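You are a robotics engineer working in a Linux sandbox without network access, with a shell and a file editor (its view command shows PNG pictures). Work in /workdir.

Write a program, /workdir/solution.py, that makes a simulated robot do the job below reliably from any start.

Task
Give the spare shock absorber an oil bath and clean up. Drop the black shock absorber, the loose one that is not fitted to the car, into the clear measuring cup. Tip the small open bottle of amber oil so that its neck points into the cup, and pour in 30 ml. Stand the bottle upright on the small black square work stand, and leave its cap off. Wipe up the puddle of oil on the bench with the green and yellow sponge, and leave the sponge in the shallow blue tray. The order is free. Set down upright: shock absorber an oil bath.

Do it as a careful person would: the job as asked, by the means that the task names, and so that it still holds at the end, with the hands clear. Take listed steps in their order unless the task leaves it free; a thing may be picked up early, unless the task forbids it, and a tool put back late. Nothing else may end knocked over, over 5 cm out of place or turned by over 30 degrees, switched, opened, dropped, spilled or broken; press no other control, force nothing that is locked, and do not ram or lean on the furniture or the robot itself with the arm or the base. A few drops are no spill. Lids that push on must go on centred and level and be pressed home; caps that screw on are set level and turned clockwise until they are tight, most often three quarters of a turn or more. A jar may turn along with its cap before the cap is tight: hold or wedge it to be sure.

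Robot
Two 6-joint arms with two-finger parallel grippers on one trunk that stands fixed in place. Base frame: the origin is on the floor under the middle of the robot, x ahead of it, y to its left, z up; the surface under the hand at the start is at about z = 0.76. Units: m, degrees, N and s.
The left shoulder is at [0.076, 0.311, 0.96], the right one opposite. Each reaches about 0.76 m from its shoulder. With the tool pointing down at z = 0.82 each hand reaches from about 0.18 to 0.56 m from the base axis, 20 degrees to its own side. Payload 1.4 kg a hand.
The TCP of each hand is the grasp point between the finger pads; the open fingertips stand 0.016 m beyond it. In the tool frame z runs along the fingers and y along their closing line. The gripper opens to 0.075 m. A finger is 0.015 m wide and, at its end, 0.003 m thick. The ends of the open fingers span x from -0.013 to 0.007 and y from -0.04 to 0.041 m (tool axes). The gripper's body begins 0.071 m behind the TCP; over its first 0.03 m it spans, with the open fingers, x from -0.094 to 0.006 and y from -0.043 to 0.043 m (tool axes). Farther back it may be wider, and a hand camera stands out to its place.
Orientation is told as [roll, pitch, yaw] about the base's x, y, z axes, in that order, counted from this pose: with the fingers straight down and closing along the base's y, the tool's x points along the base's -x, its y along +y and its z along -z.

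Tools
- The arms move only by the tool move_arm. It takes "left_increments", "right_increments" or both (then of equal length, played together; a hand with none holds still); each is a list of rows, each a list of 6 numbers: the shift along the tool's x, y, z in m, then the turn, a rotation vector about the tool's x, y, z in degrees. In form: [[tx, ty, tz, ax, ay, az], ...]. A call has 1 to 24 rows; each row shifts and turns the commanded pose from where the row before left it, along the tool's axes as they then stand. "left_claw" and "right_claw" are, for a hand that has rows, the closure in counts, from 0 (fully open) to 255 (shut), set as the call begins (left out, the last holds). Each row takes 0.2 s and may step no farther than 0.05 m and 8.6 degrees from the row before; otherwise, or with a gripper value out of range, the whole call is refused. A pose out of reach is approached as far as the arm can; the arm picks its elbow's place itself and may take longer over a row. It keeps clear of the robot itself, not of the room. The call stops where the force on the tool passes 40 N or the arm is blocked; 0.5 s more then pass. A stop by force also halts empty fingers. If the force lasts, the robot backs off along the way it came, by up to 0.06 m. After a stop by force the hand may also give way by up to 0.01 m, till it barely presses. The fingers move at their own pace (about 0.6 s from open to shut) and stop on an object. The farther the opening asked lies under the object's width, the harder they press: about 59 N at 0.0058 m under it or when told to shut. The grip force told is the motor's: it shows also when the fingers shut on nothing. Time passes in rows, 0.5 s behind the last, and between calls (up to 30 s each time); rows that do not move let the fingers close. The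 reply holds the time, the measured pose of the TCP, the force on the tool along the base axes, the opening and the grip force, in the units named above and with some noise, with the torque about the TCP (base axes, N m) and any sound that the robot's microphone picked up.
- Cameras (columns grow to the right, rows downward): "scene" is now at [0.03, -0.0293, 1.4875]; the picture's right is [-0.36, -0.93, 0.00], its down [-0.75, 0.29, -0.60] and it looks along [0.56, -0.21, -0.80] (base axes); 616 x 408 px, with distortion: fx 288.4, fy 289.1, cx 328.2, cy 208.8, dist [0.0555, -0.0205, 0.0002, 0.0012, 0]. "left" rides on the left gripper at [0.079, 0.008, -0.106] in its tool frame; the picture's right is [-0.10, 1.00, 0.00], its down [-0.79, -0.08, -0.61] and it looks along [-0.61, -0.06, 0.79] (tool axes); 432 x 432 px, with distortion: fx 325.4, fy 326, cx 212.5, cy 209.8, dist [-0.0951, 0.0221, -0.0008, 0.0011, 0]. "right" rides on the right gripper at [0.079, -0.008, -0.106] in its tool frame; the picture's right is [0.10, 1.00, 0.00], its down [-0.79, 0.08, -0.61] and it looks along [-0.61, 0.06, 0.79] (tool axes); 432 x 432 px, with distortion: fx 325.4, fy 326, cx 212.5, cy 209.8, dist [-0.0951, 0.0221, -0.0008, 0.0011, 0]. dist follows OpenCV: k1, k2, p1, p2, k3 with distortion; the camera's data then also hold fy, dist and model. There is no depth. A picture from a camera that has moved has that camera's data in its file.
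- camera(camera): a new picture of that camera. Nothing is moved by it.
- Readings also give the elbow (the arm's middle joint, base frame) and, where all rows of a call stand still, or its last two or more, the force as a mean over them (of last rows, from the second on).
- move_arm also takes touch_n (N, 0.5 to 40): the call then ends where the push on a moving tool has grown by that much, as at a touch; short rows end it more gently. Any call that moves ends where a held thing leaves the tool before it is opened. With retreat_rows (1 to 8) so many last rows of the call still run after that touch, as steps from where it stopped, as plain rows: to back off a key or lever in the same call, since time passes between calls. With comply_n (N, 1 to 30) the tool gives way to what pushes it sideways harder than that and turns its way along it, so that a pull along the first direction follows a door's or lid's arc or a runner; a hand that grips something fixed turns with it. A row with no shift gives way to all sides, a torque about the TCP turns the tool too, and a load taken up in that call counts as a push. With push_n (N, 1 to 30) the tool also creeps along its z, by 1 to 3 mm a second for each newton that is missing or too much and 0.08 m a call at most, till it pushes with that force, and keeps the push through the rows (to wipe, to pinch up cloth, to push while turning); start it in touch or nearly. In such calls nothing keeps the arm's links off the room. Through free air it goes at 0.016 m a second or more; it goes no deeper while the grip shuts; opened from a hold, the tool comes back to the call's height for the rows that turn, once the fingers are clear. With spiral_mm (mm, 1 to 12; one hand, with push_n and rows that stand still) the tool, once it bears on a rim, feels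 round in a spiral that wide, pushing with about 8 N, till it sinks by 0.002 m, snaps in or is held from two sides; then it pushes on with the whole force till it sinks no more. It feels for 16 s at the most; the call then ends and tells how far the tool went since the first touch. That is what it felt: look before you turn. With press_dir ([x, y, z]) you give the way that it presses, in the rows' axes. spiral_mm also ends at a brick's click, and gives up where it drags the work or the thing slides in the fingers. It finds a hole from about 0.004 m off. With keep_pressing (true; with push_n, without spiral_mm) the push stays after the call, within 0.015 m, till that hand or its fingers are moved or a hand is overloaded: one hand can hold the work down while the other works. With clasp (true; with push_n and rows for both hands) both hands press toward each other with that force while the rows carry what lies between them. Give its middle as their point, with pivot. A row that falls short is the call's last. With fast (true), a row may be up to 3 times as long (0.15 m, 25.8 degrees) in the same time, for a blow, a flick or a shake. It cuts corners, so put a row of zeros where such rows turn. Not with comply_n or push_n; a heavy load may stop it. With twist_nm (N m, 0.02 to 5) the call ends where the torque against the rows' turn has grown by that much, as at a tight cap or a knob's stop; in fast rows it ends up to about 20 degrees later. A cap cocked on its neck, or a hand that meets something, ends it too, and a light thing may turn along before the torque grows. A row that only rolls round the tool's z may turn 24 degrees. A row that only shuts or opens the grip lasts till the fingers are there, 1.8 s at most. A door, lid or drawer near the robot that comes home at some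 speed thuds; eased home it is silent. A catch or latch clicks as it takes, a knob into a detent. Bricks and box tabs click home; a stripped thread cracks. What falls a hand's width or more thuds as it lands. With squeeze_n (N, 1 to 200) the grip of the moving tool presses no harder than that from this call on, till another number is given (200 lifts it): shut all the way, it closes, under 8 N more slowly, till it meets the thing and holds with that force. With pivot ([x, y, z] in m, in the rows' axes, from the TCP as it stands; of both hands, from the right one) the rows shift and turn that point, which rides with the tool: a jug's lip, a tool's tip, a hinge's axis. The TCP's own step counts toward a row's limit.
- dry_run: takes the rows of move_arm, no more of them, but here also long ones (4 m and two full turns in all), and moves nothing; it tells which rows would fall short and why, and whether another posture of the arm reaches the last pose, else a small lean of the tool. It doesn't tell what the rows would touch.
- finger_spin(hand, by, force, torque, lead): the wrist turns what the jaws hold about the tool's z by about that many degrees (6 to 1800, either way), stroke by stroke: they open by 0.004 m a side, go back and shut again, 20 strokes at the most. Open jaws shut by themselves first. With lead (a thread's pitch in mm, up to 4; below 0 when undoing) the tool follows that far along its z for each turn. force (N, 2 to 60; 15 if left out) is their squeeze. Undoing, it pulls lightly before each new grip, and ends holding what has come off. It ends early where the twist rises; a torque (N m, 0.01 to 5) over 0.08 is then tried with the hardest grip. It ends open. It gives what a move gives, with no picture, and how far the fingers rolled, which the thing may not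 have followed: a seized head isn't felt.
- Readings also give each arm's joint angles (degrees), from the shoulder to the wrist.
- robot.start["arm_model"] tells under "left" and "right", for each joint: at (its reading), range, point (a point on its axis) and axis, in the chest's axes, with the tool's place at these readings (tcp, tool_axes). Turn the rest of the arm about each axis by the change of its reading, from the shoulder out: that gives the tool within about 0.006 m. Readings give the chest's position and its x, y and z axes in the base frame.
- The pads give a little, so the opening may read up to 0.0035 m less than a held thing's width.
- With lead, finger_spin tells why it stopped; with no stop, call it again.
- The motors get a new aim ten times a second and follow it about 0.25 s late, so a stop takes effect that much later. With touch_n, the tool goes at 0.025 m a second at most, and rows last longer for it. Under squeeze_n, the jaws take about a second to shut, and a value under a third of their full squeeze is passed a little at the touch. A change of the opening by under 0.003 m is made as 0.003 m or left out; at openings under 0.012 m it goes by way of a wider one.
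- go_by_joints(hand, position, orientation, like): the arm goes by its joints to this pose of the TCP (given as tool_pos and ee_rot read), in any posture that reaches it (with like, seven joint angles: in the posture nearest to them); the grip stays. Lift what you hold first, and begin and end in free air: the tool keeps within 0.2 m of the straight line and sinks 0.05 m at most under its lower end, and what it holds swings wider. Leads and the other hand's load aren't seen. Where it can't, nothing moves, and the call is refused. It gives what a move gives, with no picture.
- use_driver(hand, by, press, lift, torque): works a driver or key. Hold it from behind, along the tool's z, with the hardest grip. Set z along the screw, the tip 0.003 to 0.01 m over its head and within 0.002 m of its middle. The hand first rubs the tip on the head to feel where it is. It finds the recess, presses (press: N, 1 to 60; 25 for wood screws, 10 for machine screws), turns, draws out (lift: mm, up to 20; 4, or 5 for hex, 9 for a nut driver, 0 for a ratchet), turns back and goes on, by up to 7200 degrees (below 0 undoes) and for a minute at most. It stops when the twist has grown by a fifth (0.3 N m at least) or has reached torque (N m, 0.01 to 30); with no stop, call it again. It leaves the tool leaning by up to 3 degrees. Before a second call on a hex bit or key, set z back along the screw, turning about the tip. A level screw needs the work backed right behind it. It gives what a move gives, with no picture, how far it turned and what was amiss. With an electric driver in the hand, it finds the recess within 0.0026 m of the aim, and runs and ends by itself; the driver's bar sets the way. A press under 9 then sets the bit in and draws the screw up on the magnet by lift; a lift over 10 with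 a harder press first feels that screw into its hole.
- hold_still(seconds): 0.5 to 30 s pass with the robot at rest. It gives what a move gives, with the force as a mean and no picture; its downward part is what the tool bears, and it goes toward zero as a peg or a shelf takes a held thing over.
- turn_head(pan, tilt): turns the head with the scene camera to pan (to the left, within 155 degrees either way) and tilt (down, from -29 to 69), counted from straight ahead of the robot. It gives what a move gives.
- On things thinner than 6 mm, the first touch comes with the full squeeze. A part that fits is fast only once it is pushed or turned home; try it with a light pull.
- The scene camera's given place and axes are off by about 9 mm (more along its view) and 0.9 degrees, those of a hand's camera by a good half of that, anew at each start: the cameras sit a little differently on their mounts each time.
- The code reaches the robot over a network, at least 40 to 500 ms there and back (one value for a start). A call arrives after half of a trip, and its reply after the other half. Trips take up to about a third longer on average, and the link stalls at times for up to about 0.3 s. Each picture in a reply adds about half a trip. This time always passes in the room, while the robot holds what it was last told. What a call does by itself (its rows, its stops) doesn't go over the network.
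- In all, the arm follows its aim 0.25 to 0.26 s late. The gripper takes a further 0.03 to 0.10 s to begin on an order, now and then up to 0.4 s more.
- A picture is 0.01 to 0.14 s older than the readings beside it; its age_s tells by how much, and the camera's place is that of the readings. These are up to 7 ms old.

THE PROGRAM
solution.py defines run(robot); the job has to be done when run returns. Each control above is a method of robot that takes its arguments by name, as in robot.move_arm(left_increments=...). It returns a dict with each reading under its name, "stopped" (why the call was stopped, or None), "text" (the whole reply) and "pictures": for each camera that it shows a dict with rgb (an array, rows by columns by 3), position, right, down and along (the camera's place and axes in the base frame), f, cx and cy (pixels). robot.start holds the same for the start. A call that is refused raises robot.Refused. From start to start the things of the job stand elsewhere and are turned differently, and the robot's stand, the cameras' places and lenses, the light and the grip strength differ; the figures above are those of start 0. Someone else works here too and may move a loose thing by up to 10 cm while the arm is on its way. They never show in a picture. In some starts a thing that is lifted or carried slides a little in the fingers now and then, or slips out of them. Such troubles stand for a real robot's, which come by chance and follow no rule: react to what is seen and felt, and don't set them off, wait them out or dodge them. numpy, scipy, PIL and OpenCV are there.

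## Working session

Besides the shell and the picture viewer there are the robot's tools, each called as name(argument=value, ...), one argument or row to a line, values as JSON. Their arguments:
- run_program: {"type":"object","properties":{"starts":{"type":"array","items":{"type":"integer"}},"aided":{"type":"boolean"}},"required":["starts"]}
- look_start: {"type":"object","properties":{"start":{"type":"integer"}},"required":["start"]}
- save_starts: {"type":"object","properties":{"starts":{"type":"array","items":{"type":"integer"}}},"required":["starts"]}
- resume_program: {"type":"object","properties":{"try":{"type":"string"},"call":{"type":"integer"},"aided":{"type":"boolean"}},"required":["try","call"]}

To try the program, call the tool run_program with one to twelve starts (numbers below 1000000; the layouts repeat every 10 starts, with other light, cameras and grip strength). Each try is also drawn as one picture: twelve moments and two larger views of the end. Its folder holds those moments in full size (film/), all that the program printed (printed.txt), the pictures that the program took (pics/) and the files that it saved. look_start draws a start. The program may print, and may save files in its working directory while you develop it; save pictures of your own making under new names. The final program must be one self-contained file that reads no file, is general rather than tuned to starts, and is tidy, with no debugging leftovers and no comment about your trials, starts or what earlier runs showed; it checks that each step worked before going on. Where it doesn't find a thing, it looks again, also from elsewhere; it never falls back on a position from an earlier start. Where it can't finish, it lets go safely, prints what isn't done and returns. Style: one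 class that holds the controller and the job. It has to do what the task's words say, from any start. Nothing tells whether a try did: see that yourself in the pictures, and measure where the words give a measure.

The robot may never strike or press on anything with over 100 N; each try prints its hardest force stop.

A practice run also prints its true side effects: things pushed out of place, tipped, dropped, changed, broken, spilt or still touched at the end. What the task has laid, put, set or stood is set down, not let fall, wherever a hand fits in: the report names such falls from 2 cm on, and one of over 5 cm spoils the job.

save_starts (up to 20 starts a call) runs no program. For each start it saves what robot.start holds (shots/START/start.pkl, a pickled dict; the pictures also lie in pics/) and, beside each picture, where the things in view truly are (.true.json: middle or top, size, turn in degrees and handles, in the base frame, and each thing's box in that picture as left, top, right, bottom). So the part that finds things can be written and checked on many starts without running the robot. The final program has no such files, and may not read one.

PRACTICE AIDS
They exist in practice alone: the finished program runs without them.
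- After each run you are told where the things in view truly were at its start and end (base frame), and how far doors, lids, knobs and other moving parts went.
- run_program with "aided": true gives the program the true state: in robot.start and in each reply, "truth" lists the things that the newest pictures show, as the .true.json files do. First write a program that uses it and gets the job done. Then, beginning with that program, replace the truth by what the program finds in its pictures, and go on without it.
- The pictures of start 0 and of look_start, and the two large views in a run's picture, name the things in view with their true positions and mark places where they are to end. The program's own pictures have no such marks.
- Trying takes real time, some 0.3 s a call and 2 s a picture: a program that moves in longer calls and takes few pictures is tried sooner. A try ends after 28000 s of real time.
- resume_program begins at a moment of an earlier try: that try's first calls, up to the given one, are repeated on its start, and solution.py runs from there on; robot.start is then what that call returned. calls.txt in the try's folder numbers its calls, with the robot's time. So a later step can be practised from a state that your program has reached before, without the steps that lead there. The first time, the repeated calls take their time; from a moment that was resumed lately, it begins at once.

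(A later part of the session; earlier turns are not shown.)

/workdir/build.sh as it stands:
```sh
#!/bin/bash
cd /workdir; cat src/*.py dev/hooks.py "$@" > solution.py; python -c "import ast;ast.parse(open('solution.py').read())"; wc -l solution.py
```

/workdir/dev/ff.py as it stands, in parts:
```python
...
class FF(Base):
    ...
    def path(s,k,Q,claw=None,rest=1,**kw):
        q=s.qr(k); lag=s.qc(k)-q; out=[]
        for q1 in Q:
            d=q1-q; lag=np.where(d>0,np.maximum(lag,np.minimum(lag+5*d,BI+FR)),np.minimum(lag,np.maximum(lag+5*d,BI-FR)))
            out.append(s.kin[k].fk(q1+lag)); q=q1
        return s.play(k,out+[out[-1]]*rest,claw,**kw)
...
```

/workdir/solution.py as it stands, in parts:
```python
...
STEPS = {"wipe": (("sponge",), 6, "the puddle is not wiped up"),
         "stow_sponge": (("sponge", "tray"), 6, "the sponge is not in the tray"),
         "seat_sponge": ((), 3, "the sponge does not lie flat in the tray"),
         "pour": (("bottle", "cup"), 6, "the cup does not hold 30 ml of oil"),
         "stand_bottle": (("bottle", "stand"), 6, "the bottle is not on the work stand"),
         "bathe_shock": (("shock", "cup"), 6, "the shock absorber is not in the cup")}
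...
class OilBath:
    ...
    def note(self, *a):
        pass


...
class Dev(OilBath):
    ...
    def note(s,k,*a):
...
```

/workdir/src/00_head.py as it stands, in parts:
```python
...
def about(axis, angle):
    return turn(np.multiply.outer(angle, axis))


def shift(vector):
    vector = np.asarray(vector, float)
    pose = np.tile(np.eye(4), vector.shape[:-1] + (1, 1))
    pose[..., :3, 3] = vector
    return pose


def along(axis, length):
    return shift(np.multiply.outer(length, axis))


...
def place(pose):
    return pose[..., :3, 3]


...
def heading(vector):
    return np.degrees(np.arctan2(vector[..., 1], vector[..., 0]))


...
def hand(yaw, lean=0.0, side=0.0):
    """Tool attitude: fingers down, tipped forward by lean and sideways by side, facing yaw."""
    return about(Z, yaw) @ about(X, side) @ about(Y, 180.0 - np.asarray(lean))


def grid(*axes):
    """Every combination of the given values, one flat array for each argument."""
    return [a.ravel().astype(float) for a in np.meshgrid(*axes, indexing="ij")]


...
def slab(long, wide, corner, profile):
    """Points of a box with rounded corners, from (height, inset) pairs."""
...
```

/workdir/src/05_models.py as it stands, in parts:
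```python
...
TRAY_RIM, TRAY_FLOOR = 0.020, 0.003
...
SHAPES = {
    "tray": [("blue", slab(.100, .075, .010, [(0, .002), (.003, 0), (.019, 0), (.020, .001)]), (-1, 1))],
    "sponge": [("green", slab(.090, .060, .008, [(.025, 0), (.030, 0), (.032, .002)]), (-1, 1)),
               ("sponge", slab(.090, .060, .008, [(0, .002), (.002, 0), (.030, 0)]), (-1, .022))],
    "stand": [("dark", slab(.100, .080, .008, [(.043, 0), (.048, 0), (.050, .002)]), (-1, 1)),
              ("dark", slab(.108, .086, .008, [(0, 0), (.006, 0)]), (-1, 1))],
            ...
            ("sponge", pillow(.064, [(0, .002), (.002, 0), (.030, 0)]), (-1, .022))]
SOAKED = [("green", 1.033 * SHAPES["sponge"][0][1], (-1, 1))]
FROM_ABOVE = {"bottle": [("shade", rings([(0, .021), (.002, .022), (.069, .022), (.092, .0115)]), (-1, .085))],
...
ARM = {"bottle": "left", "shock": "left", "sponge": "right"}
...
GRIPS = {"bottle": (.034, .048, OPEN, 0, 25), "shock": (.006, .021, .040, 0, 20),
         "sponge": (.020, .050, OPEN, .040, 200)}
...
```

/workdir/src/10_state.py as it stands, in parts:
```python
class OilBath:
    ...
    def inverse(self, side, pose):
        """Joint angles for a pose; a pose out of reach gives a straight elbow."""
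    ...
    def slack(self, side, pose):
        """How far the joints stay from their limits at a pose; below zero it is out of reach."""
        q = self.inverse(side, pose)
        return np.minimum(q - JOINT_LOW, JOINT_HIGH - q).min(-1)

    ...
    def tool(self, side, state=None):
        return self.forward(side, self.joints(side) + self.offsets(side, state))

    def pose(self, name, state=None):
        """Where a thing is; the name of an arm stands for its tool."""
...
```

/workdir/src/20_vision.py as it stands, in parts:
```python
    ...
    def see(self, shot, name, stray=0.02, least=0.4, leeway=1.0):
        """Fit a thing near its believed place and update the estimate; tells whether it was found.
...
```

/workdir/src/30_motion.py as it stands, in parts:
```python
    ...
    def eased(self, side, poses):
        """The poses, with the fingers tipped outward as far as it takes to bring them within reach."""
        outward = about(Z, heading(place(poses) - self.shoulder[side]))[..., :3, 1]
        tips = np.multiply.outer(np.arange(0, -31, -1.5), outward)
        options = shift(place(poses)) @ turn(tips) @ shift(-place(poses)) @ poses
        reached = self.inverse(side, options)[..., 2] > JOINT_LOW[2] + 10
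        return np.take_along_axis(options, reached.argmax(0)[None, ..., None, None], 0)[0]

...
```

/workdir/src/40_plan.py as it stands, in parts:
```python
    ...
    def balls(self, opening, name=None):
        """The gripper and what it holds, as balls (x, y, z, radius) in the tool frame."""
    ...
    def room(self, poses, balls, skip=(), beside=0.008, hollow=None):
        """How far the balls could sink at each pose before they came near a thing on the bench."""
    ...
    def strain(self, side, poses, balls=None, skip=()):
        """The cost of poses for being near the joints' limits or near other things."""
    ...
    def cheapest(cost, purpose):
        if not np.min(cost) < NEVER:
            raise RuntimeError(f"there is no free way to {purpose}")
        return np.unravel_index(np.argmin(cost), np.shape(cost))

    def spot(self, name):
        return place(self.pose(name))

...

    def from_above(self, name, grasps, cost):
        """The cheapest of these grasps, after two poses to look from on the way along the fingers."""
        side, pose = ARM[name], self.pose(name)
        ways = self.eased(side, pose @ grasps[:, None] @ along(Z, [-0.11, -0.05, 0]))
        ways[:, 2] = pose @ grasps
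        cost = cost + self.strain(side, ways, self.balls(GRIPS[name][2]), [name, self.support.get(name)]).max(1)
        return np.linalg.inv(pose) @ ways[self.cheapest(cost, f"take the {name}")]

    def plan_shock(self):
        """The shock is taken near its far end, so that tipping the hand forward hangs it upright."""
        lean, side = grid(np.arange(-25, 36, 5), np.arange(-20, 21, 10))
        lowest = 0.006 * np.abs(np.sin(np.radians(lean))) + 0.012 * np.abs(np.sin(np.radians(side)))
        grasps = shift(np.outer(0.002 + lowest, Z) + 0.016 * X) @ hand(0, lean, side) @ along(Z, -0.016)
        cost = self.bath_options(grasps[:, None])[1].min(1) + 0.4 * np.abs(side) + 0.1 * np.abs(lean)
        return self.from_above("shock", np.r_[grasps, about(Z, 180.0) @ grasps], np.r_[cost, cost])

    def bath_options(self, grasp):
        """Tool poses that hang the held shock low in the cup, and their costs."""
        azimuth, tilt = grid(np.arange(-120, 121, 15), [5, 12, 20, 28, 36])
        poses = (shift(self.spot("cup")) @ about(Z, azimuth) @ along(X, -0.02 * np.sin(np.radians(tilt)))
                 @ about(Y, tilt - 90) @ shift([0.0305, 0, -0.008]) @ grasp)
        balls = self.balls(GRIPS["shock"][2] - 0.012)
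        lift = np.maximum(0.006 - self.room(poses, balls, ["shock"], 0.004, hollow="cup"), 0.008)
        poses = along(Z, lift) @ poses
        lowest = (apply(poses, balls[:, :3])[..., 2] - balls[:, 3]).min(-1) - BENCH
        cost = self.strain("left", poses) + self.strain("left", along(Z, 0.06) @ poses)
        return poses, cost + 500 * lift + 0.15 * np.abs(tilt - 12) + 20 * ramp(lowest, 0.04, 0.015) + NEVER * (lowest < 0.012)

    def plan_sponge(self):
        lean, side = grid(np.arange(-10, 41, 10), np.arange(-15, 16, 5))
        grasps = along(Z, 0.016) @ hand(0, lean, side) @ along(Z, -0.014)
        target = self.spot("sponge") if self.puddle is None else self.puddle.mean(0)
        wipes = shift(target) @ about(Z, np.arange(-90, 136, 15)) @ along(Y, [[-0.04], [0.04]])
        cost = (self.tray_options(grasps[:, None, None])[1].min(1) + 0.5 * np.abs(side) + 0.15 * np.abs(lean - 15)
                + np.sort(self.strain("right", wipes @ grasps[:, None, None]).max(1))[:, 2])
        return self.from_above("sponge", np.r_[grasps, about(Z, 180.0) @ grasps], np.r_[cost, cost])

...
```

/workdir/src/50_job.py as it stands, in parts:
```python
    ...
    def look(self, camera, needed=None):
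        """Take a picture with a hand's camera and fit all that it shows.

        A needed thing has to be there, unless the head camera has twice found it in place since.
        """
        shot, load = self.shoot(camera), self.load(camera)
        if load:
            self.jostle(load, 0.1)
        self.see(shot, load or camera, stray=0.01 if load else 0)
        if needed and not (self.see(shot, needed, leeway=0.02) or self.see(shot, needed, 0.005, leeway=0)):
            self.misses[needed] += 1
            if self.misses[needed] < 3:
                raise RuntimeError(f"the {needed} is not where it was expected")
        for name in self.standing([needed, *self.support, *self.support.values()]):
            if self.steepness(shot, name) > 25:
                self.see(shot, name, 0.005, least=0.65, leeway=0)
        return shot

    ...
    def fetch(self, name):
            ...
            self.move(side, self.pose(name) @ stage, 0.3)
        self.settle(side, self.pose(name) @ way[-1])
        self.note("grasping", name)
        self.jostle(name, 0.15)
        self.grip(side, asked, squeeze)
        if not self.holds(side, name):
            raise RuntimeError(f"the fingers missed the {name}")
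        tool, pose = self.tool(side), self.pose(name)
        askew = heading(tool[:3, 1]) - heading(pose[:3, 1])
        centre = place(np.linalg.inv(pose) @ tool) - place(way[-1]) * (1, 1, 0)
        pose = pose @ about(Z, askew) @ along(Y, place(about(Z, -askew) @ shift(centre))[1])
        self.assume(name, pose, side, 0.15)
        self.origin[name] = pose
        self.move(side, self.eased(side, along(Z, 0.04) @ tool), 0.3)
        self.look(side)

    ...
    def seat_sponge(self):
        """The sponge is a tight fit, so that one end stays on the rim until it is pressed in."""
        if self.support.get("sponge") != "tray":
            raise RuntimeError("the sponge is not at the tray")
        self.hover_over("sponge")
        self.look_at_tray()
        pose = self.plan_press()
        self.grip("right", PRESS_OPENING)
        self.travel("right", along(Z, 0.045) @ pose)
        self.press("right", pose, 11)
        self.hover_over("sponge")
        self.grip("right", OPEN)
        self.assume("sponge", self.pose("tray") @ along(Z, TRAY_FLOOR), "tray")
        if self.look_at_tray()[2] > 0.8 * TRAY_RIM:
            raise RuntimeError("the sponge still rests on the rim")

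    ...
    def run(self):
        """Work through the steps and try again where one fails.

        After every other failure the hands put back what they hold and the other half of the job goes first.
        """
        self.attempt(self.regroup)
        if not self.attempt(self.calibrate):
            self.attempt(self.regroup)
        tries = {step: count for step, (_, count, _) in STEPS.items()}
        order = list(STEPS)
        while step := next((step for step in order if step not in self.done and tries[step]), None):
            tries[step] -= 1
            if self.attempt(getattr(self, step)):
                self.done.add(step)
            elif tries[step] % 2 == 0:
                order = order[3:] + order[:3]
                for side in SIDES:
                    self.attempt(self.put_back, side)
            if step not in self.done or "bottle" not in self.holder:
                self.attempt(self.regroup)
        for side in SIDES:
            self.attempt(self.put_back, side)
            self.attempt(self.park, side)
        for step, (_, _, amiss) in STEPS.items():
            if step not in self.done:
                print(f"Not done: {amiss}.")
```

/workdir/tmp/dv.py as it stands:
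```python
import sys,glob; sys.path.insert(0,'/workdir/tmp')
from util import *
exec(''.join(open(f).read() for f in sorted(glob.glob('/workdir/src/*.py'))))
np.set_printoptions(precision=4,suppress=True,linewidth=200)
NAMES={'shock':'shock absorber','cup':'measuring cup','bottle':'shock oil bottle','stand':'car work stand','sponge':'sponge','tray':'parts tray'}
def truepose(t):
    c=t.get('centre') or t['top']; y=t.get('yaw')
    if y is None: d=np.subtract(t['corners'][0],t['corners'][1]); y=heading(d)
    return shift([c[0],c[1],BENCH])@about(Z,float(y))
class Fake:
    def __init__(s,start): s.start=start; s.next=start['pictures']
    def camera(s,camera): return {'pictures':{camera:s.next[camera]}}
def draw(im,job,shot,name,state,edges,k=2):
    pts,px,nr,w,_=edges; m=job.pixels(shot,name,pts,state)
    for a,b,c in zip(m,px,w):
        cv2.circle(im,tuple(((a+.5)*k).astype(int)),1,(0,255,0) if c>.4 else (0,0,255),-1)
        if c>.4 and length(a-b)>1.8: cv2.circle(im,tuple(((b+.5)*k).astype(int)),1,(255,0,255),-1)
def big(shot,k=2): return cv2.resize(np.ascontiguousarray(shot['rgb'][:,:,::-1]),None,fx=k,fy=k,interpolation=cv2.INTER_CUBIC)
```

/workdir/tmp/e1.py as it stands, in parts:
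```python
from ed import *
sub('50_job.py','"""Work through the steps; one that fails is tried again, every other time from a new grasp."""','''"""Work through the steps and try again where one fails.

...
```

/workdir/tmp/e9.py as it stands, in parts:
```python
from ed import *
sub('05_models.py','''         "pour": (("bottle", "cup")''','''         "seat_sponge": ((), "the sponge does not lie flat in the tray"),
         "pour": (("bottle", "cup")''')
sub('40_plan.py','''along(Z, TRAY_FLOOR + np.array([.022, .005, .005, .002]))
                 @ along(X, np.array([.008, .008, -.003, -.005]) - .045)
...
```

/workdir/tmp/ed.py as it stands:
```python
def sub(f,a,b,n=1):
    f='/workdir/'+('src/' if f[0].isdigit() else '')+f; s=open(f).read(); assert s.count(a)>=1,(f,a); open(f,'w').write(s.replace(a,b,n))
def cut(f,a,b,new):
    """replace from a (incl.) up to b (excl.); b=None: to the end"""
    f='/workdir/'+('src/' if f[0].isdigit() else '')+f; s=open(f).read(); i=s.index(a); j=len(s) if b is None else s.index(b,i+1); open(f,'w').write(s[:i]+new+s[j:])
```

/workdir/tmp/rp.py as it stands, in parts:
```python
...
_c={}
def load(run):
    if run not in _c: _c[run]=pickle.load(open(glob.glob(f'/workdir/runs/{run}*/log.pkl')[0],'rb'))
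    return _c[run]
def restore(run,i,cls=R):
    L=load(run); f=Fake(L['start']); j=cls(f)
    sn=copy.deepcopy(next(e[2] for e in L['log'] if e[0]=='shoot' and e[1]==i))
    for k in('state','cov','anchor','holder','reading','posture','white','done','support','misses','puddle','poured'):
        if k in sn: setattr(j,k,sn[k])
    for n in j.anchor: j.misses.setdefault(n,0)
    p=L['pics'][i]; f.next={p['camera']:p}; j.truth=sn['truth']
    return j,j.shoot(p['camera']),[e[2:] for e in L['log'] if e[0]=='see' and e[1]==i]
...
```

View /workdir/tmp/a.png

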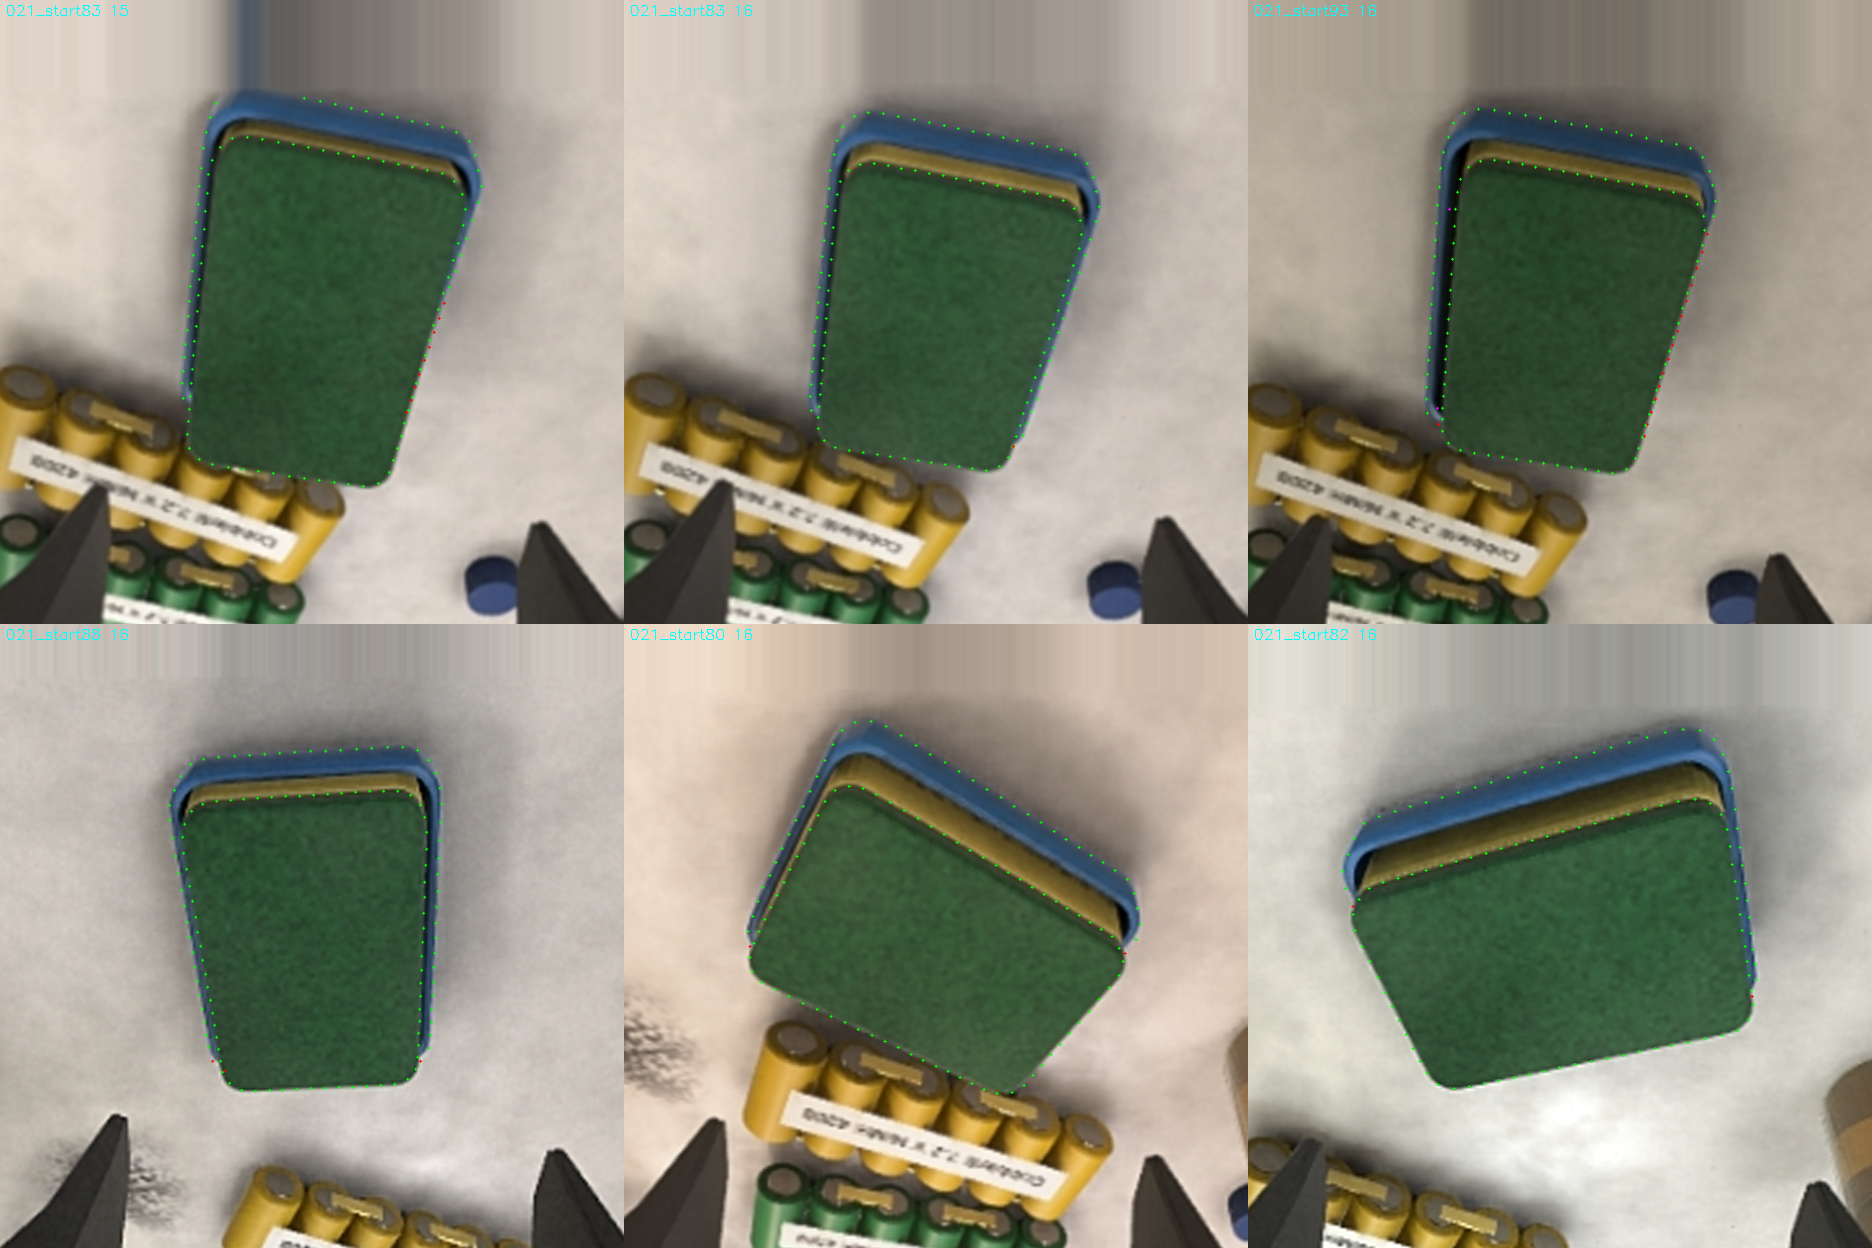

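```bash
cd /workdir/tmp && cat > sk.py <<'E'
from rp import *
import rp,dv,copy
np.set_printoptions(precision=1,suppress=True,linewidth=220)
D=[]
for f in sorted(glob.glob('/workdir/runs/02[01]*/log.pkl')):
    run=f.split('/')[-2]; L=load(run)
    for e in L['log']:
        if e[0]=='shoot' and L['pics'][e[1]]['camera']=='right' and e[2]['support'].get('sponge')=='tray' and 'stow_sponge' in e[2]['done'] and 'seat_sponge' not in e[2]['done'] and e[1]<20:
            j,sh,_=restore(run,e[1]); D.append((run,e[1],j,sh,j.truth['sponge']['centre'][2],j.state.copy(),j.cov.copy()))
    rp._c.clear()
def trial(sx,sy,low=.025,show=False):
    SOAKED[0]=('green',slab(sx,sy,.008,[(low,0),(.031,0),(.033,.002)]),(-1,1)); o=[]
    for run,i,j,sh,z,st,cov in D:
        j.state,j.cov=st.copy(),cov.copy(); j.see(sh,'sponge'); j.see(sh,'tray',.005,.35); l=np.linalg.inv(j.pose('tray'))@j.pose('sponge')
        o.append((z>.783,1000*l[2,3],np.degrees(abs(l[2,0])),1000*(l[2,3]+.045*abs(l[2,0])),1000*abs(l[0,3]),j.last[4]))
    o=np.array(o); f=o[o[:,0]==0]; t=o[o[:,0]==1]
    print(sx,sy,low,len(f),len(t),'flat z',np.percentile(f[:,1],[0,50,100]),'tilt',np.percentile(f[:,2],[50,100]),'high',np.percentile(f[:,3],[0,50,90,100]),'| rim z',np.percentile(t[:,1],[0,50,100]),'tilt',np.percentile(t[:,2],[0,50,100]),'high',np.percentile(t[:,3],[0,10,50,100]))
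for a in [(.093,.062),(.093,.063),(.093,.064),(.092,.064),(.094,.064),(.094,.065),(.093,.064,.023),(.093,.064,.027)]: trial(*a)
E
python sk.py
```

```text
0.093 0.062 0.025 22 26 flat z [ 4.8  6.5 13.4] tilt [1.1 5.1] high [ 5.   7.1 12.8 16.6] | rim z [11.1 13.6 19. ] tilt [ 4.1  9.9 11. ] high [19.2 19.9 21.1 22.8]
0.093 0.063 0.025 22 26 flat z [ 4.5  5.7 10.9] tilt [0.4 4.2] high [ 4.6  6.1 10.  13.3] | rim z [11.2 13.1 17.1] tilt [ 5.7 10.1 11. ] high [19.3 20.  20.9 22.4]
0.093 0.064 0.025 22 26 flat z [ 3.7  5.1 10.1] tilt [0.4 2.6] high [ 3.8  5.4  8.1 12.1] | rim z [10.9 12.8 15.6] tilt [ 7.2 10.3 11.8] high [19.2 19.7 20.9 22.2]
0.092 0.064 0.025 22 26 flat z [ 4.4  6.8 10.6] tilt [0.5 2. ] high [ 4.9  7.   8.8 12.2] | rim z [12.  14.2 16.2] tilt [ 8.3 10.4 12.4] high [20.8 21.2 22.2 23.7]
0.094 0.064 0.025 22 26 flat z [2.6 3.5 8.4] tilt [0.4 3.6] high [ 2.6  3.8  8.2 10.6] | rim z [ 9.5 11.3 14.9] tilt [ 6.  10.3 11.2] high [17.6 18.3 19.2 20.8]
0.094 0.065 0.025 22 26 flat z [1.3 3.  5.9] tilt [0.4 2.5] high [1.8 3.3 5.2 7.2] | rim z [ 8.8 10.9 13.5] tilt [ 7.7 10.2 12. ] high [17.4 18.  19.  20.5]
0.093 0.064 0.023 22 26 flat z [ 3.5  5.1 10.5] tilt [0.3 3.8] high [ 3.6  5.6  8.6 13.5] | rim z [10.3 13.2 15.4] tilt [ 6.6 10.3 11.8] high [18.8 19.7 20.8 22.3]
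0.093 0.064 0.027 22 26 flat z [3.7 5.1 9.6] tilt [0.5 1.9] high [ 3.8  5.4  8.1 11. ] | rim z [10.6 12.5 15.5] tilt [ 7.9 10.4 11.9] high [18.9 19.5 20.8 22.5]
```

```bash
cd /workdir/tmp && cat > p1.py <<'E'
from rp import *
j,sh,_=restore('021_start95',45); print({n:j.spot(n) for n in j.anchor},heading(j.pose('shock')[:3,0]))
lean, side = grid(np.arange(-25, 36, 5), np.arange(-20, 21, 10))
lowest = 0.006 * np.abs(np.sin(np.radians(lean))) + 0.012 * np.abs(np.sin(np.radians(side)))
grasps = shift(np.outer(0.002 + lowest, Z) + 0.016 * X) @ hand(0, lean, side) @ along(Z, -0.016)
cost = j.bath_options(grasps[:, None])[1].min(1); print('bath',np.round(cost.reshape(13,5)[:,2]))
for flip in (0,180.):
    g=about(Z,flip)@grasps; pose=j.pose('shock'); ways = j.eased('left', pose @ g[:, None] @ along(Z, [-0.11, -0.05, 0])); ways[:,2]=pose@g
    print(flip,'slack\n',np.round(j.slack('left',ways).min(1).reshape(13,5)).T,'\nroom\n',np.round(1000*j.room(ways,j.balls(.04),['shock']).min(1).reshape(13,5)).T); print(j.inverse('left',ways[32]))
E
python p1.py
```

```text
{'tray': array([ 0.6267, -0.146 ,  0.76  ]), 'sponge': array([ 0.6225, -0.1455,  0.767 ]), 'stand': array([0.7122, 0.1486, 0.76  ]), 'shock': array([0.5285, 0.3285, 0.76  ]), 'bottle': array([0.7113, 0.1504, 0.81  ]), 'cup': array([0.6057, 0.3126, 0.76  ])} 44.350657130195394
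bath [   7.    9.    9.   15.   15.   22.   22.   28.   38. 1036. 1038. 1041. 1042.]
0 slack
 [[-17. -17.  -1.  13.  17.  29.  38.  47.  55.  63.  60.  53.  47.]
 [-19. -17. -17.  -2.  12.  15.  26.  35.  43.  50.  57.  64.  59.]
 [-22. -19. -17. -17. -17.  11.   9.  20.  29.  37.  44.  51.  58.]
 [-25. -23. -20. -17. -17. -17.  -1.  10.  10.  20.  29.  36.  43.]
 [-29. -27. -25. -22. -20. -17. -17. -17.   2.  11.   8.  18.  26.]] 
room
 [[-19. -15. -11.  -8.  -7.  -7.  -5.  -4.  -3.  -1.   0.   2.   3.]
 [-34. -31. -27. -24. -21. -18. -15. -13. -12. -11.  -9.  -8.  -7.]
 [-46. -44. -42. -40. -38. -36. -33. -29. -25. -21. -18. -16. -15.]
 [-51. -49. -48. -46. -45. -43. -41. -39. -37. -36. -32. -27. -23.]
 [-54. -52. -50. -49. -48. -46. -44. -42. -41. -39. -38. -37. -35.]]
[[  6.0616  56.4083  27.8326  91.8309   3.0957 -38.1829]
 [  6.4329  58.152   38.1552  79.7446   3.0702 -37.8119]
 [  6.7376  62.262   41.7553  72.0182   3.0492 -37.5074]]
180.0 slack
 [[ -8.  -7.  -7.  -8.  -8.  -9. -10. -11. -19. -22. -33. -36. -38.]
 [ -9. -10. -10. -11. -12. -13. -14. -15. -17. -19. -22. -24. -35.]
 [-11. -11. -12. -13. -14. -16. -18. -21. -23. -26. -29. -32. -35.]
 [-11. -12. -13. -15. -18. -21. -24. -27. -30. -33. -36. -40. -44.]
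 [-10. -12. -14. -18. -22. -25. -29. -33. -36. -40. -44. -48. -53.]] 
room
 [[ 44.  42.  41.  40.  39.  34.  25.   9.  -8. -14. -15. -19. -27.]
 [ 45.  43.  42.  41.  40.  38.  37.  25.   9.  -6.  -9. -11. -14.]
 [ 47.  46.  44.  43.  41.  40.  40.  40.  31.  17.   3.  -7.  -9.]
 [ 54.  53.  51.  50.  49.  47.  47.  47.  46.  45.  35.  23.  11.]
 [ 63.  61.  60.  58.  57.  55.  55.  54.  54.  54.  54.  51.  42.]]
[[  0.5606  42.2878  53.1505  88.1754  -3.4578 136.3191]
 [  0.0897  44.407   63.3628  75.8155  -3.4874 135.8482]
 [ -0.3089  48.2131  68.6855  66.6623  -3.5122 135.4496]]
```

```bash
cd /workdir/tmp && python - <<'E'
from ed import *
sub('05_models.py','SOAKED = [("green", 1.033 * SHAPES["sponge"][0][1], (-1, 1))]','SOAKED = [("green", slab(.094, .065, .008, [(.025, 0), (.031, 0), (.033, .002)]), (-1, 1))]')
sub('50_job.py','> 0.8 * TRAY_RIM','> 0.65 * TRAY_RIM')
sub('50_job.py','''        askew = heading(tool[:3, 1]) - heading(pose[:3, 1])
        centre = place(np.linalg.inv(pose) @ tool) - place(way[-1]) * (1, 1, 0)
        pose = pose @ about(Z, askew) @ along(Y, place(about(Z, -askew) @ shift(centre))[1])
''','''        pose = pose @ about(Z, heading(tool[:3, 1]) - heading(pose[:3, 1]))
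        pose = pose @ along(Y, place(np.linalg.inv(pose) @ tool @ along(Z, 0.015))[1])
''')
cut('40_plan.py','    def from_above','    def bath_options','''    def from_above(self, name, grasps, cost):
        """The cheapest of these grasps, either way round, after two poses to look from on the way there."""
        side, pose = ARM[name], self.pose(name)
        grasps, cost = np.r_[grasps, about(Z, 180.0) @ grasps], np.r_[cost, cost]
        ways = self.eased(side, pose @ grasps[:, None] @ along(Z, [-0.11, -0.05, 0]))
        ways[:, 2] = pose @ grasps
        cost = cost + self.strain(side, ways, self.balls(GRIPS[name][2]), [name, self.support.get(name)]).max(1)
        return np.linalg.inv(pose) @ ways[self.cheapest(cost, f"take the {name}")]

    def plan_shock(self):
        """The shock is taken near its far end, so that tipping the hand forward hangs it upright.

        Where room is short the fingers come down askew, and turn it as they shut.
        """
        lean, side = grid(np.arange(-25, 36, 5), np.arange(-20, 21, 10))
        lowest = 0.006 * np.abs(np.sin(np.radians(lean))) + 0.012 * np.abs(np.sin(np.radians(side)))
        tips = shift(np.outer(0.002 + lowest, Z) + 0.016 * X)
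        skew = np.arange(-30.0, 31, 15)[:, None]
        grasps = tips @ hand(skew, lean, side) @ along(Z, -0.016)
        cost = (self.bath_options(grasps[2, :, None])[1].min(1) + 0.4 * np.abs(side) + 0.1 * np.abs(lean)
                + 0.7 * np.abs(skew))
        return self.from_above("shock", grasps.reshape(-1, 4, 4), cost.ravel())

''')
sub('40_plan.py','self.from_above("sponge", np.r_[grasps, about(Z, 180.0) @ grasps], np.r_[cost, cost])','self.from_above("sponge", grasps, cost)')
E
cat t3.py; python - <<'E'
import sys; sys.path.insert(0,'/workdir/tmp')
from rp import *
import time
j,sh,_=restore('021_start95',45); t=time.time(); w=j.plan_shock(); print(time.time()-t,w[-1],j.inverse('left',j.pose('shock')@w))
E
```

```text
"""planner stress: one thing moved by up to 10 cm"""
__name__='x'; exec(open('tmp/t2.py').read())
seed=int(sys.argv[1]); rng=np.random.default_rng(seed); fails={}; N=0
LAY={n:layout(n) for n in range(10)}
t0=time.time()
while time.time()-t0<float(sys.argv[2]):
    n=int(rng.integers(10)); name=rng.choice(['cup','bottle','shock','sponge','tray','stand'],p=[.25,.2,.15,.15,.15,.1])
    job=OilBath(Fake(shot(n))); job.shoot('scene'); job.shots['scene']['colour'][:]=1
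    for k,v in LAY[n].items(): job.assume(k,v)
    job.puddle=puddle(n)
    a=rng.uniform(0,2*np.pi); d=rng.uniform(.04,.10)*np.array([np.cos(a),np.sin(a),0]); job.assume(name,shift(d)@LAY[n][name])
    pts=apply(job.pose(name),CLOUDS[name])
    if min(job.aside(o,pts).min() for o in job.standing([name]))<.04 or cdist(pts[:,:2],job.puddle[:,:2]).min()<.01 or pts[:,0].max()>job.spot('stand')[0]+.06 or pts[:,0].min()<.33: continue
    N+=1; setpose(job,"right",shift([.25,-.5,1.03])@hand(0,10),.075); setpose(job,"left",shift([.25,.5,1.03])@hand(0,10),.075)
    def part(label,f):
        try: f()
        except RuntimeError as e: print(n,name,np.round(d[:2]*100),np.round(job.spot(name)[:2],2),label,e,flush=True); fails[name,label]=fails.get((name,label),0)+1
    def sponge():
        job.hover_over=None
        T=job.pose('sponge')@job.plan_sponge()[-1]; sethold(job,'sponge',T,'right'); job.plan_stroke(job.puddle); P,c=job.tray_options(job.grasp_of('sponge')); i=job.cheapest(c,'tray'); van(job,'right','tray',P[i][0])
        job.assume("sponge",job.pose("tray")@along(Z,.012)@about(Y,-8.*np.sign(job.pose('tray')[0,0])),"tray"); job.viewpoint('right',job.spot('sponge')+.016*Z,.13); job.plan_press()
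    part('sponge',sponge); job.assume("sponge",job.pose("tray")@along(Z,.003),"tray"); setpose(job,"right",shift([.25,-.5,1.03])@hand(0,10),.075)
    def bottle():
        job.viewpoint('left',job.spot('bottle')+.054*Z,.13)
        T=job.pose('bottle')@job.plan_bottle()[-1]; sethold(job,'bottle',T,'left'); job.plan_pour(); P,c=job.stand_options(job.grasp_of('bottle')); van(job,'left','stand',P[job.cheapest(c,'stand')])
    part('bottle',bottle); job.assume('bottle',job.pose('stand')@along(Z,.05),'stand'); setpose(job,"left",shift([.25,.5,1.03])@hand(0,10),.075)
    def shock():
        T=job.pose('shock')@job.plan_shock()[-1]; sethold(job,'shock',T,'left'); P,c=job.bath_options(job.grasp_of('shock')); van(job,'left','cup',P[job.cheapest(c,'bath')])
    part('shock',shock)
print(N,fails)
0.20298123359680176 [[ 0.8754  0.2588  0.4082 -0.0225]
 [ 0.2346 -0.9659  0.1094 -0.0018]
 [ 0.4226  0.     -0.9063  0.019 ]
 [ 0.      0.      0.      1.    ]] [[-18.2753  30.9203  82.9365  60.4368  24.3809 103.6078]
 [-14.7241  37.447   86.1968  49.065   23.9788 107.4757]
 [-11.8565  44.2555  86.5336  40.6679  23.5837 110.5795]]
```

```bash
cd /workdir && ./build.sh && sed -i 's/job.standing(\[name\]))<.04/job.standing([name]))<.03/' tmp/t3.py && (OMP_NUM_THREADS=1 python tmp/t3.py 11 520 > tmp/o1.txt 2>&1 & OMP_NUM_THREADS=1 python tmp/t3.py 12 520 > tmp/o2.txt 2>&1; wait); cat tmp/o1.txt tmp/o2.txt | sort -k2,2 -k1,1 | cut -c1-200
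```

```text
1443 solution.py
4 bottle [ 4. -2.] [ 0.68 -0.08] bottle there is no free way to take the bottle
4 bottle [ 7. -0.] [ 0.71 -0.06] bottle there is no free way to take the bottle
5 bottle [ 7. -4.] [ 0.72 -0.01] bottle there is no free way to take the bottle
5 bottle [-5.  2.] [0.6  0.04] sponge there is no free way to take the sponge
6 bottle [ 4. -4.] [ 0.69 -0.08] bottle there is no free way to take the bottle
6 bottle [ 5. -5.] [ 0.7  -0.09] bottle there is no free way to take the bottle
8 bottle [-6. -0.] [0.51 0.02] sponge there is no free way to take the sponge
9 bottle [ 2. -8.] [ 0.65 -0.14] bottle there is no free way to take the bottle
9 bottle [ 3. -8.] [ 0.66 -0.14] bottle there is no free way to take the bottle
9 bottle [ 5. -4.] [ 0.69 -0.1 ] bottle there is no free way to take the bottle
9 bottle [ 6. -5.] [ 0.7 -0.1] bottle there is no free way to take the bottle
9 bottle [6. 0.] [ 0.7  -0.05] bottle there is no free way to take the bottle
6 shock [5. 3.] [0.51 0.11] shock there is no free way to take the shock
2 stand [-6.  3.] [0.61 0.13] shock there is no free way to take the shock
4 stand [ 5. -6.] [ 0.77 -0.01] bottle there is no free way to take the bottle
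4 stand [6. 2.] [0.78 0.07] bottle there is no free way to take the bottle
4 stand [7. 4.] [0.79 0.09] bottle there is no free way to take the bottle
6 stand [ 4. -6.] [ 0.76 -0.01] bottle there is no free way to take the bottle
6 stand [7. 4.] [0.79 0.09] bottle there is no free way to take the bottle
4 tray [ 8. -3.] [ 0.7  -0.22] sponge there is no free way to take the sponge
4 tray [7. 3.] [ 0.69 -0.15] sponge there is no free way to take the sponge
4 tray [9. 4.] [ 0.71 -0.15] sponge there is no free way to take the sponge
345 {(np.str_('stand'), 'bottle'): 2, (np.str_('bottle'), 'bottle'): 7, (np.str_('tray'), 'sponge'): 1}
344 {(np.str_('tray'), 'sponge'): 2, (np.str_('shock'), 'shock'): 1, (np.str_('stand'), 'bottle'): 3, (np.str_('bottle'), 'bottle'): 3, (np.str_('bottle'), 'sponge'): 2, (np.str_('stand'), 'shock'): 1
```

```bash
cd /workdir && grep -l "slipped" runs/*/out.txt runs/*/printed.txt 2>/dev/null; grep -h "slipped" runs/*/out.txt | sort | uniq -c; ls runs | wc -l; grep -c "STOPPED" runs/02[01]*/out.txt | grep -v ":0" | head -30; grep -h STOPPED runs/02[01]*/out.txt | cut -c1-150 | head -5
```

```text
runs/016_start30/out.txt
runs/016_start39/out.txt
runs/018_start51/out.txt
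runs/019_start64/out.txt
runs/019_start65/out.txt
runs/016_start30/printed.txt
runs/016_start39/printed.txt
runs/018_start51/printed.txt
runs/019_start64/printed.txt
runs/019_start65/printed.txt
      1   TROUBLE RuntimeError('the bottle slipped from the fingers')
      3   TROUBLE RuntimeError('the shock slipped from the fingers')
      1   TROUBLE RuntimeError('the sponge slipped from the fingers')
75
runs/020_start72/out.txt:1
runs/020_start73/out.txt:1
runs/020_start75/out.txt:1
runs/020_start77/out.txt:1
runs/020_start79/out.txt:1
runs/020_start85/out.txt:1
runs/021_start73/out.txt:1
runs/021_start80/out.txt:1
runs/021_start82/out.txt:1
runs/021_start83/out.txt:1
runs/021_start86/out.txt:1
  STOPPED stopped in row 1 (right hand): the held thing left the tool; the commanded pose is now the 0.0399 5.7
  STOPPED stopped in row 1 (right hand): the held thing left the tool; the commanded pose is now the 0.0399 7.0
  STOPPED stopped in row 1 (right hand): the held thing left the tool; the commanded pose is now the 0.04 6.2
  STOPPED stopped in row 1 (right hand): the held thing left the tool; the commanded pose is now the 0.04 6.6
  STOPPED stopped in row 1 (right hand): the held thing left the tool; the commanded pose is now the 0.0397 6.2
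```

```bash
cd /workdir && for r in 016_start30 016_start39 018_start51 019_start64 019_start65; do echo "--- $r"; grep -B4 -A9 "slipped" runs/$r/out.txt | grep -v "^     \(left\|right\)" | cut -c1-135; done
```

```text
--- 016_start30
     sponge NO q0.54 s2.25 e(8 10 -8)
     bottle ok q0.91 s0.32 u0.70 e(9 -0 0)
  grasping bottle e(9 -0 0) [0.584, -0.058, 0.814] 0 tool [ 0.5939 -0.0586  0.8147] open 0.0749 [-4.9, 3.4, 1.1]
  STOPPED stopped in row 6 (left hand): the held thing left the tool; the commanded pose is now the measured one
  TROUBLE RuntimeError('the bottle slipped from the fingers')
== regroup 215.4
#36 scene t=225.7
     stand ok q0.89 s0.01 u0.07 e(9 0 0)
     shock ok q0.92 s0.03 u0.20 e(8 -1 0) y-6
     bottle ok q0.93 s0.07 u0.91 e(10 -2 0)
     cup ok q0.81 s0.00 u0.03 e(10 1 0)
== pour 225.7
#37 left t=232.0
--- 016_start39
     shock ok q0.79 s0.16 u0.91 e(-0 0 0) y-8
     sponge ok q0.99 s0.21 u0.60 e(5 -1 0)
  grasping sponge e(5 -1 0) [0.426, -0.165, 0.776] None tool [ 0.4318 -0.1705  0.7878] open 0.0746 [-1.3, -1.6, 0.8]
  STOPPED stopped in row 2 (right hand): the held thing left the tool; the commanded pose is now the measured one
  TROUBLE RuntimeError('the sponge slipped from the fingers')
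== regroup 63.1
#11 scene t=71.4
     tray ok q1.00 s0.01 u0.02 e(6 3 0) y1
     sponge ok q0.91 s0.01 u0.04 e(5 -1 0)
     stand ok q0.89 s0.00 u0.00 e(2 3 0)
     shock ok q0.91 s0.00 u0.05 e(-0 0 0) y-8
     bottle ok q1.00 s0.01 u0.01 e(5 3 0)
     cup ok q1.00 s0.01 u0.10 e(-1 2 0)
  patch 261 [ 0.4907 -0.009   0.76  ] 0.0
--- 018_start51
     shock ok q0.67 s0.14 u4.63 e(-10 8 0) y-8
  grasping shock e(-10 8 0) y-8 [0.545, 0.268, 0.768] 0 tool [0.5495 0.2808 0.7791] open 0.0398 [4.9, -0.4, -0.2]
  STOPPED stopped in row 4 (left hand): the held thing left the tool; the commanded pose is now the  0.0 2.2
  TROUBLE RuntimeError('the shock slipped from the fingers')
== regroup 383.5
#58 scene t=391.5
     shock ok q0.94 s0.04 u0.60 e(-8 8 0) y-7
     cup ok q0.96 s0.00 u0.01 e(-9 7 0)
== bathe_shock 391.5
#59 left t=395.1
     shock ok q0.71 s0.03 u0.75 e(-8 7 0) y-8
#60 left t=398.7
--- 019_start64
     shock ok q0.73 s0.05 u1.54 e(-4 5 0) y-8
  grasping shock e(-4 5 0) y-8 [0.467, 0.166, 0.768] 0 tool [0.4756 0.1771 0.7805] open 0.0399 [4.1, 0.4, 1.0]
  STOPPED stopped in row 6 (left hand): the held thing left the tool; the commanded pose is now the  0.0 41.3
  TROUBLE RuntimeError('the shock slipped from the fingers')
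== regroup 227.9
#49 scene t=235.7
     stand ok q0.84 s0.00 u0.01 e(-1 7 0)
     shock ok q0.95 s0.10 u1.16 e(-3 5 0) y-10
     bottle ok q0.96 s0.01 u0.08 e(-1 6 0)
     cup ok q0.99 s0.00 u0.01 e(-2 6 0)
== bathe_shock 235.7
#50 left t=239.5
--- 019_start65
     shock ok q0.77 s0.01 u1.26 e(-7 0 0) y-9
  grasping shock e(-7 0 0) y-9 [0.473, 0.273, 0.768] 0 tool [0.4503 0.2565 0.7784] open 0.0398 [-2.8, 0.5, 1.5]
  STOPPED stopped in row 6 (left hand): the held thing left the tool; the commanded pose is now the  0.0085 0.0
  TROUBLE RuntimeError('the shock slipped from the fingers')
== regroup 210.7
#44 scene t=220.1
     shock ok q0.92 s0.12 u1.91 e(-6 2 0) y-9
     cup ok q0.98 s0.04 u0.07 e(-9 -1 0)
== bathe_shock 220.1
#45 left t=225.8
     shock ok q0.85 s0.01 u1.14 e(-7 1 0) y-9
#46 left t=229.4
```

```bash
cd /workdir/tmp && python - <<'E'
from ed import *
sub('50_job.py','self.see(shot, needed, 0.005, leeway=0))','self.see(shot, needed, 0.005, 0.3, leeway=0))')
sub('50_job.py','''        for step, (_, _, amiss) in STEPS.items():''','''        print(f"The cup was last measured at {self.poured:.1f} ml of oil.")
        for step, (_, _, amiss) in STEPS.items():''')
E
cd .. && cat > final.sh <<'E'
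#!/bin/bash
# tidy build without dev notes
cd /workdir; cat $(ls src/*.py | grep -v 98_note) | grep -v "self.note(" > solution.py
printf '\n\ndef run(robot):\n    OilBath(robot).run()\n' >> solution.py
python -c "import ast;ast.parse(open('solution.py').read())"; wc -l solution.py
E
chmod +x final.sh; ./final.sh; awk 'length>120{print FILENAME": "FNR": "length": "$0}' solution.py; python -m pyflakes solution.py 2>&1 | head; python - <<'E'
import re
s=open('/workdir/solution.py').read()
for n in set(re.findall(r'^([A-Z_]+)\b',s,re.M))|set(re.findall(r'def (\w+)',s))|set(re.findall(r'"(\w+)": lambda',s))|set(re.findall(r'self\.(\w+) =',s)):
    if len(re.findall(r'\b'+n+r'\b',s))<2: print('unused',n)
E
```

```text
1362 solution.py
solution.py: 134: 121:               "stand": [("dark", slab(.100, .080, .008, [(0, -.003), (.006, -.003), (.048, 0), (.050, .002)]), (-1, 1))]}
solution.py: 532: 124:             outside = np.maximum(self.sample(outer, moved + gap * normals), self.sample(outer, moved + 2.5 * gap * normals))
solution.py: 573: 122:         reach = 0 if stray is None else 3 * np.sqrt(np.diag(slope @ self.cov @ slope.T).max()) + stray * shot["f"] / depth
solution.py: 622: 125:                 shown = np.sort(np.nan_to_num(self.sample(self.masked(shot, sign), self.pixels(shot, name, marks) + offset)))
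solution.py: 787: 123:         gaps = cdist(mine.reshape(-1, 3), theirs.reshape(-1, 3)).reshape(len(mine), -1, len(my_radii), theirs[..., 0].size)
solution.py: 846: 126:                 + 20 * hidden + 80 * hidden ** 2 + 0.1 * back + 0.08 * np.abs(yaw) + NEVER * (load == "bottle") * (back > 30))
solution.py: 900: 123:         behind = apply(shift(cup) @ about(Z, bearing), np.stack(grid(np.arange(.03, .17, .02), [-.035, 0, .035], [0]), -1))
solution.py: 950: 126:         return poses, cost + 500 * lift + 0.15 * np.abs(tilt - 12) + 20 * ramp(lowest, 0.04, 0.015) + NEVER * (lowest < 0.012)
solution.py: 987: 125:         yaw, way, before, beyond = grid(np.arange(-180, 180, 15), [-1, 1], np.arange(.025, .07, .01), np.arange(0, .05, .01))
solution.py: 1007: 121:         fits = [(*self.slide(shot, column(depth, "bath", "dim"), 5), depth) for depth in np.arange(0.0005, 0.045, 0.002)]
python3.13: No module named pyflakes
unused __init__
```

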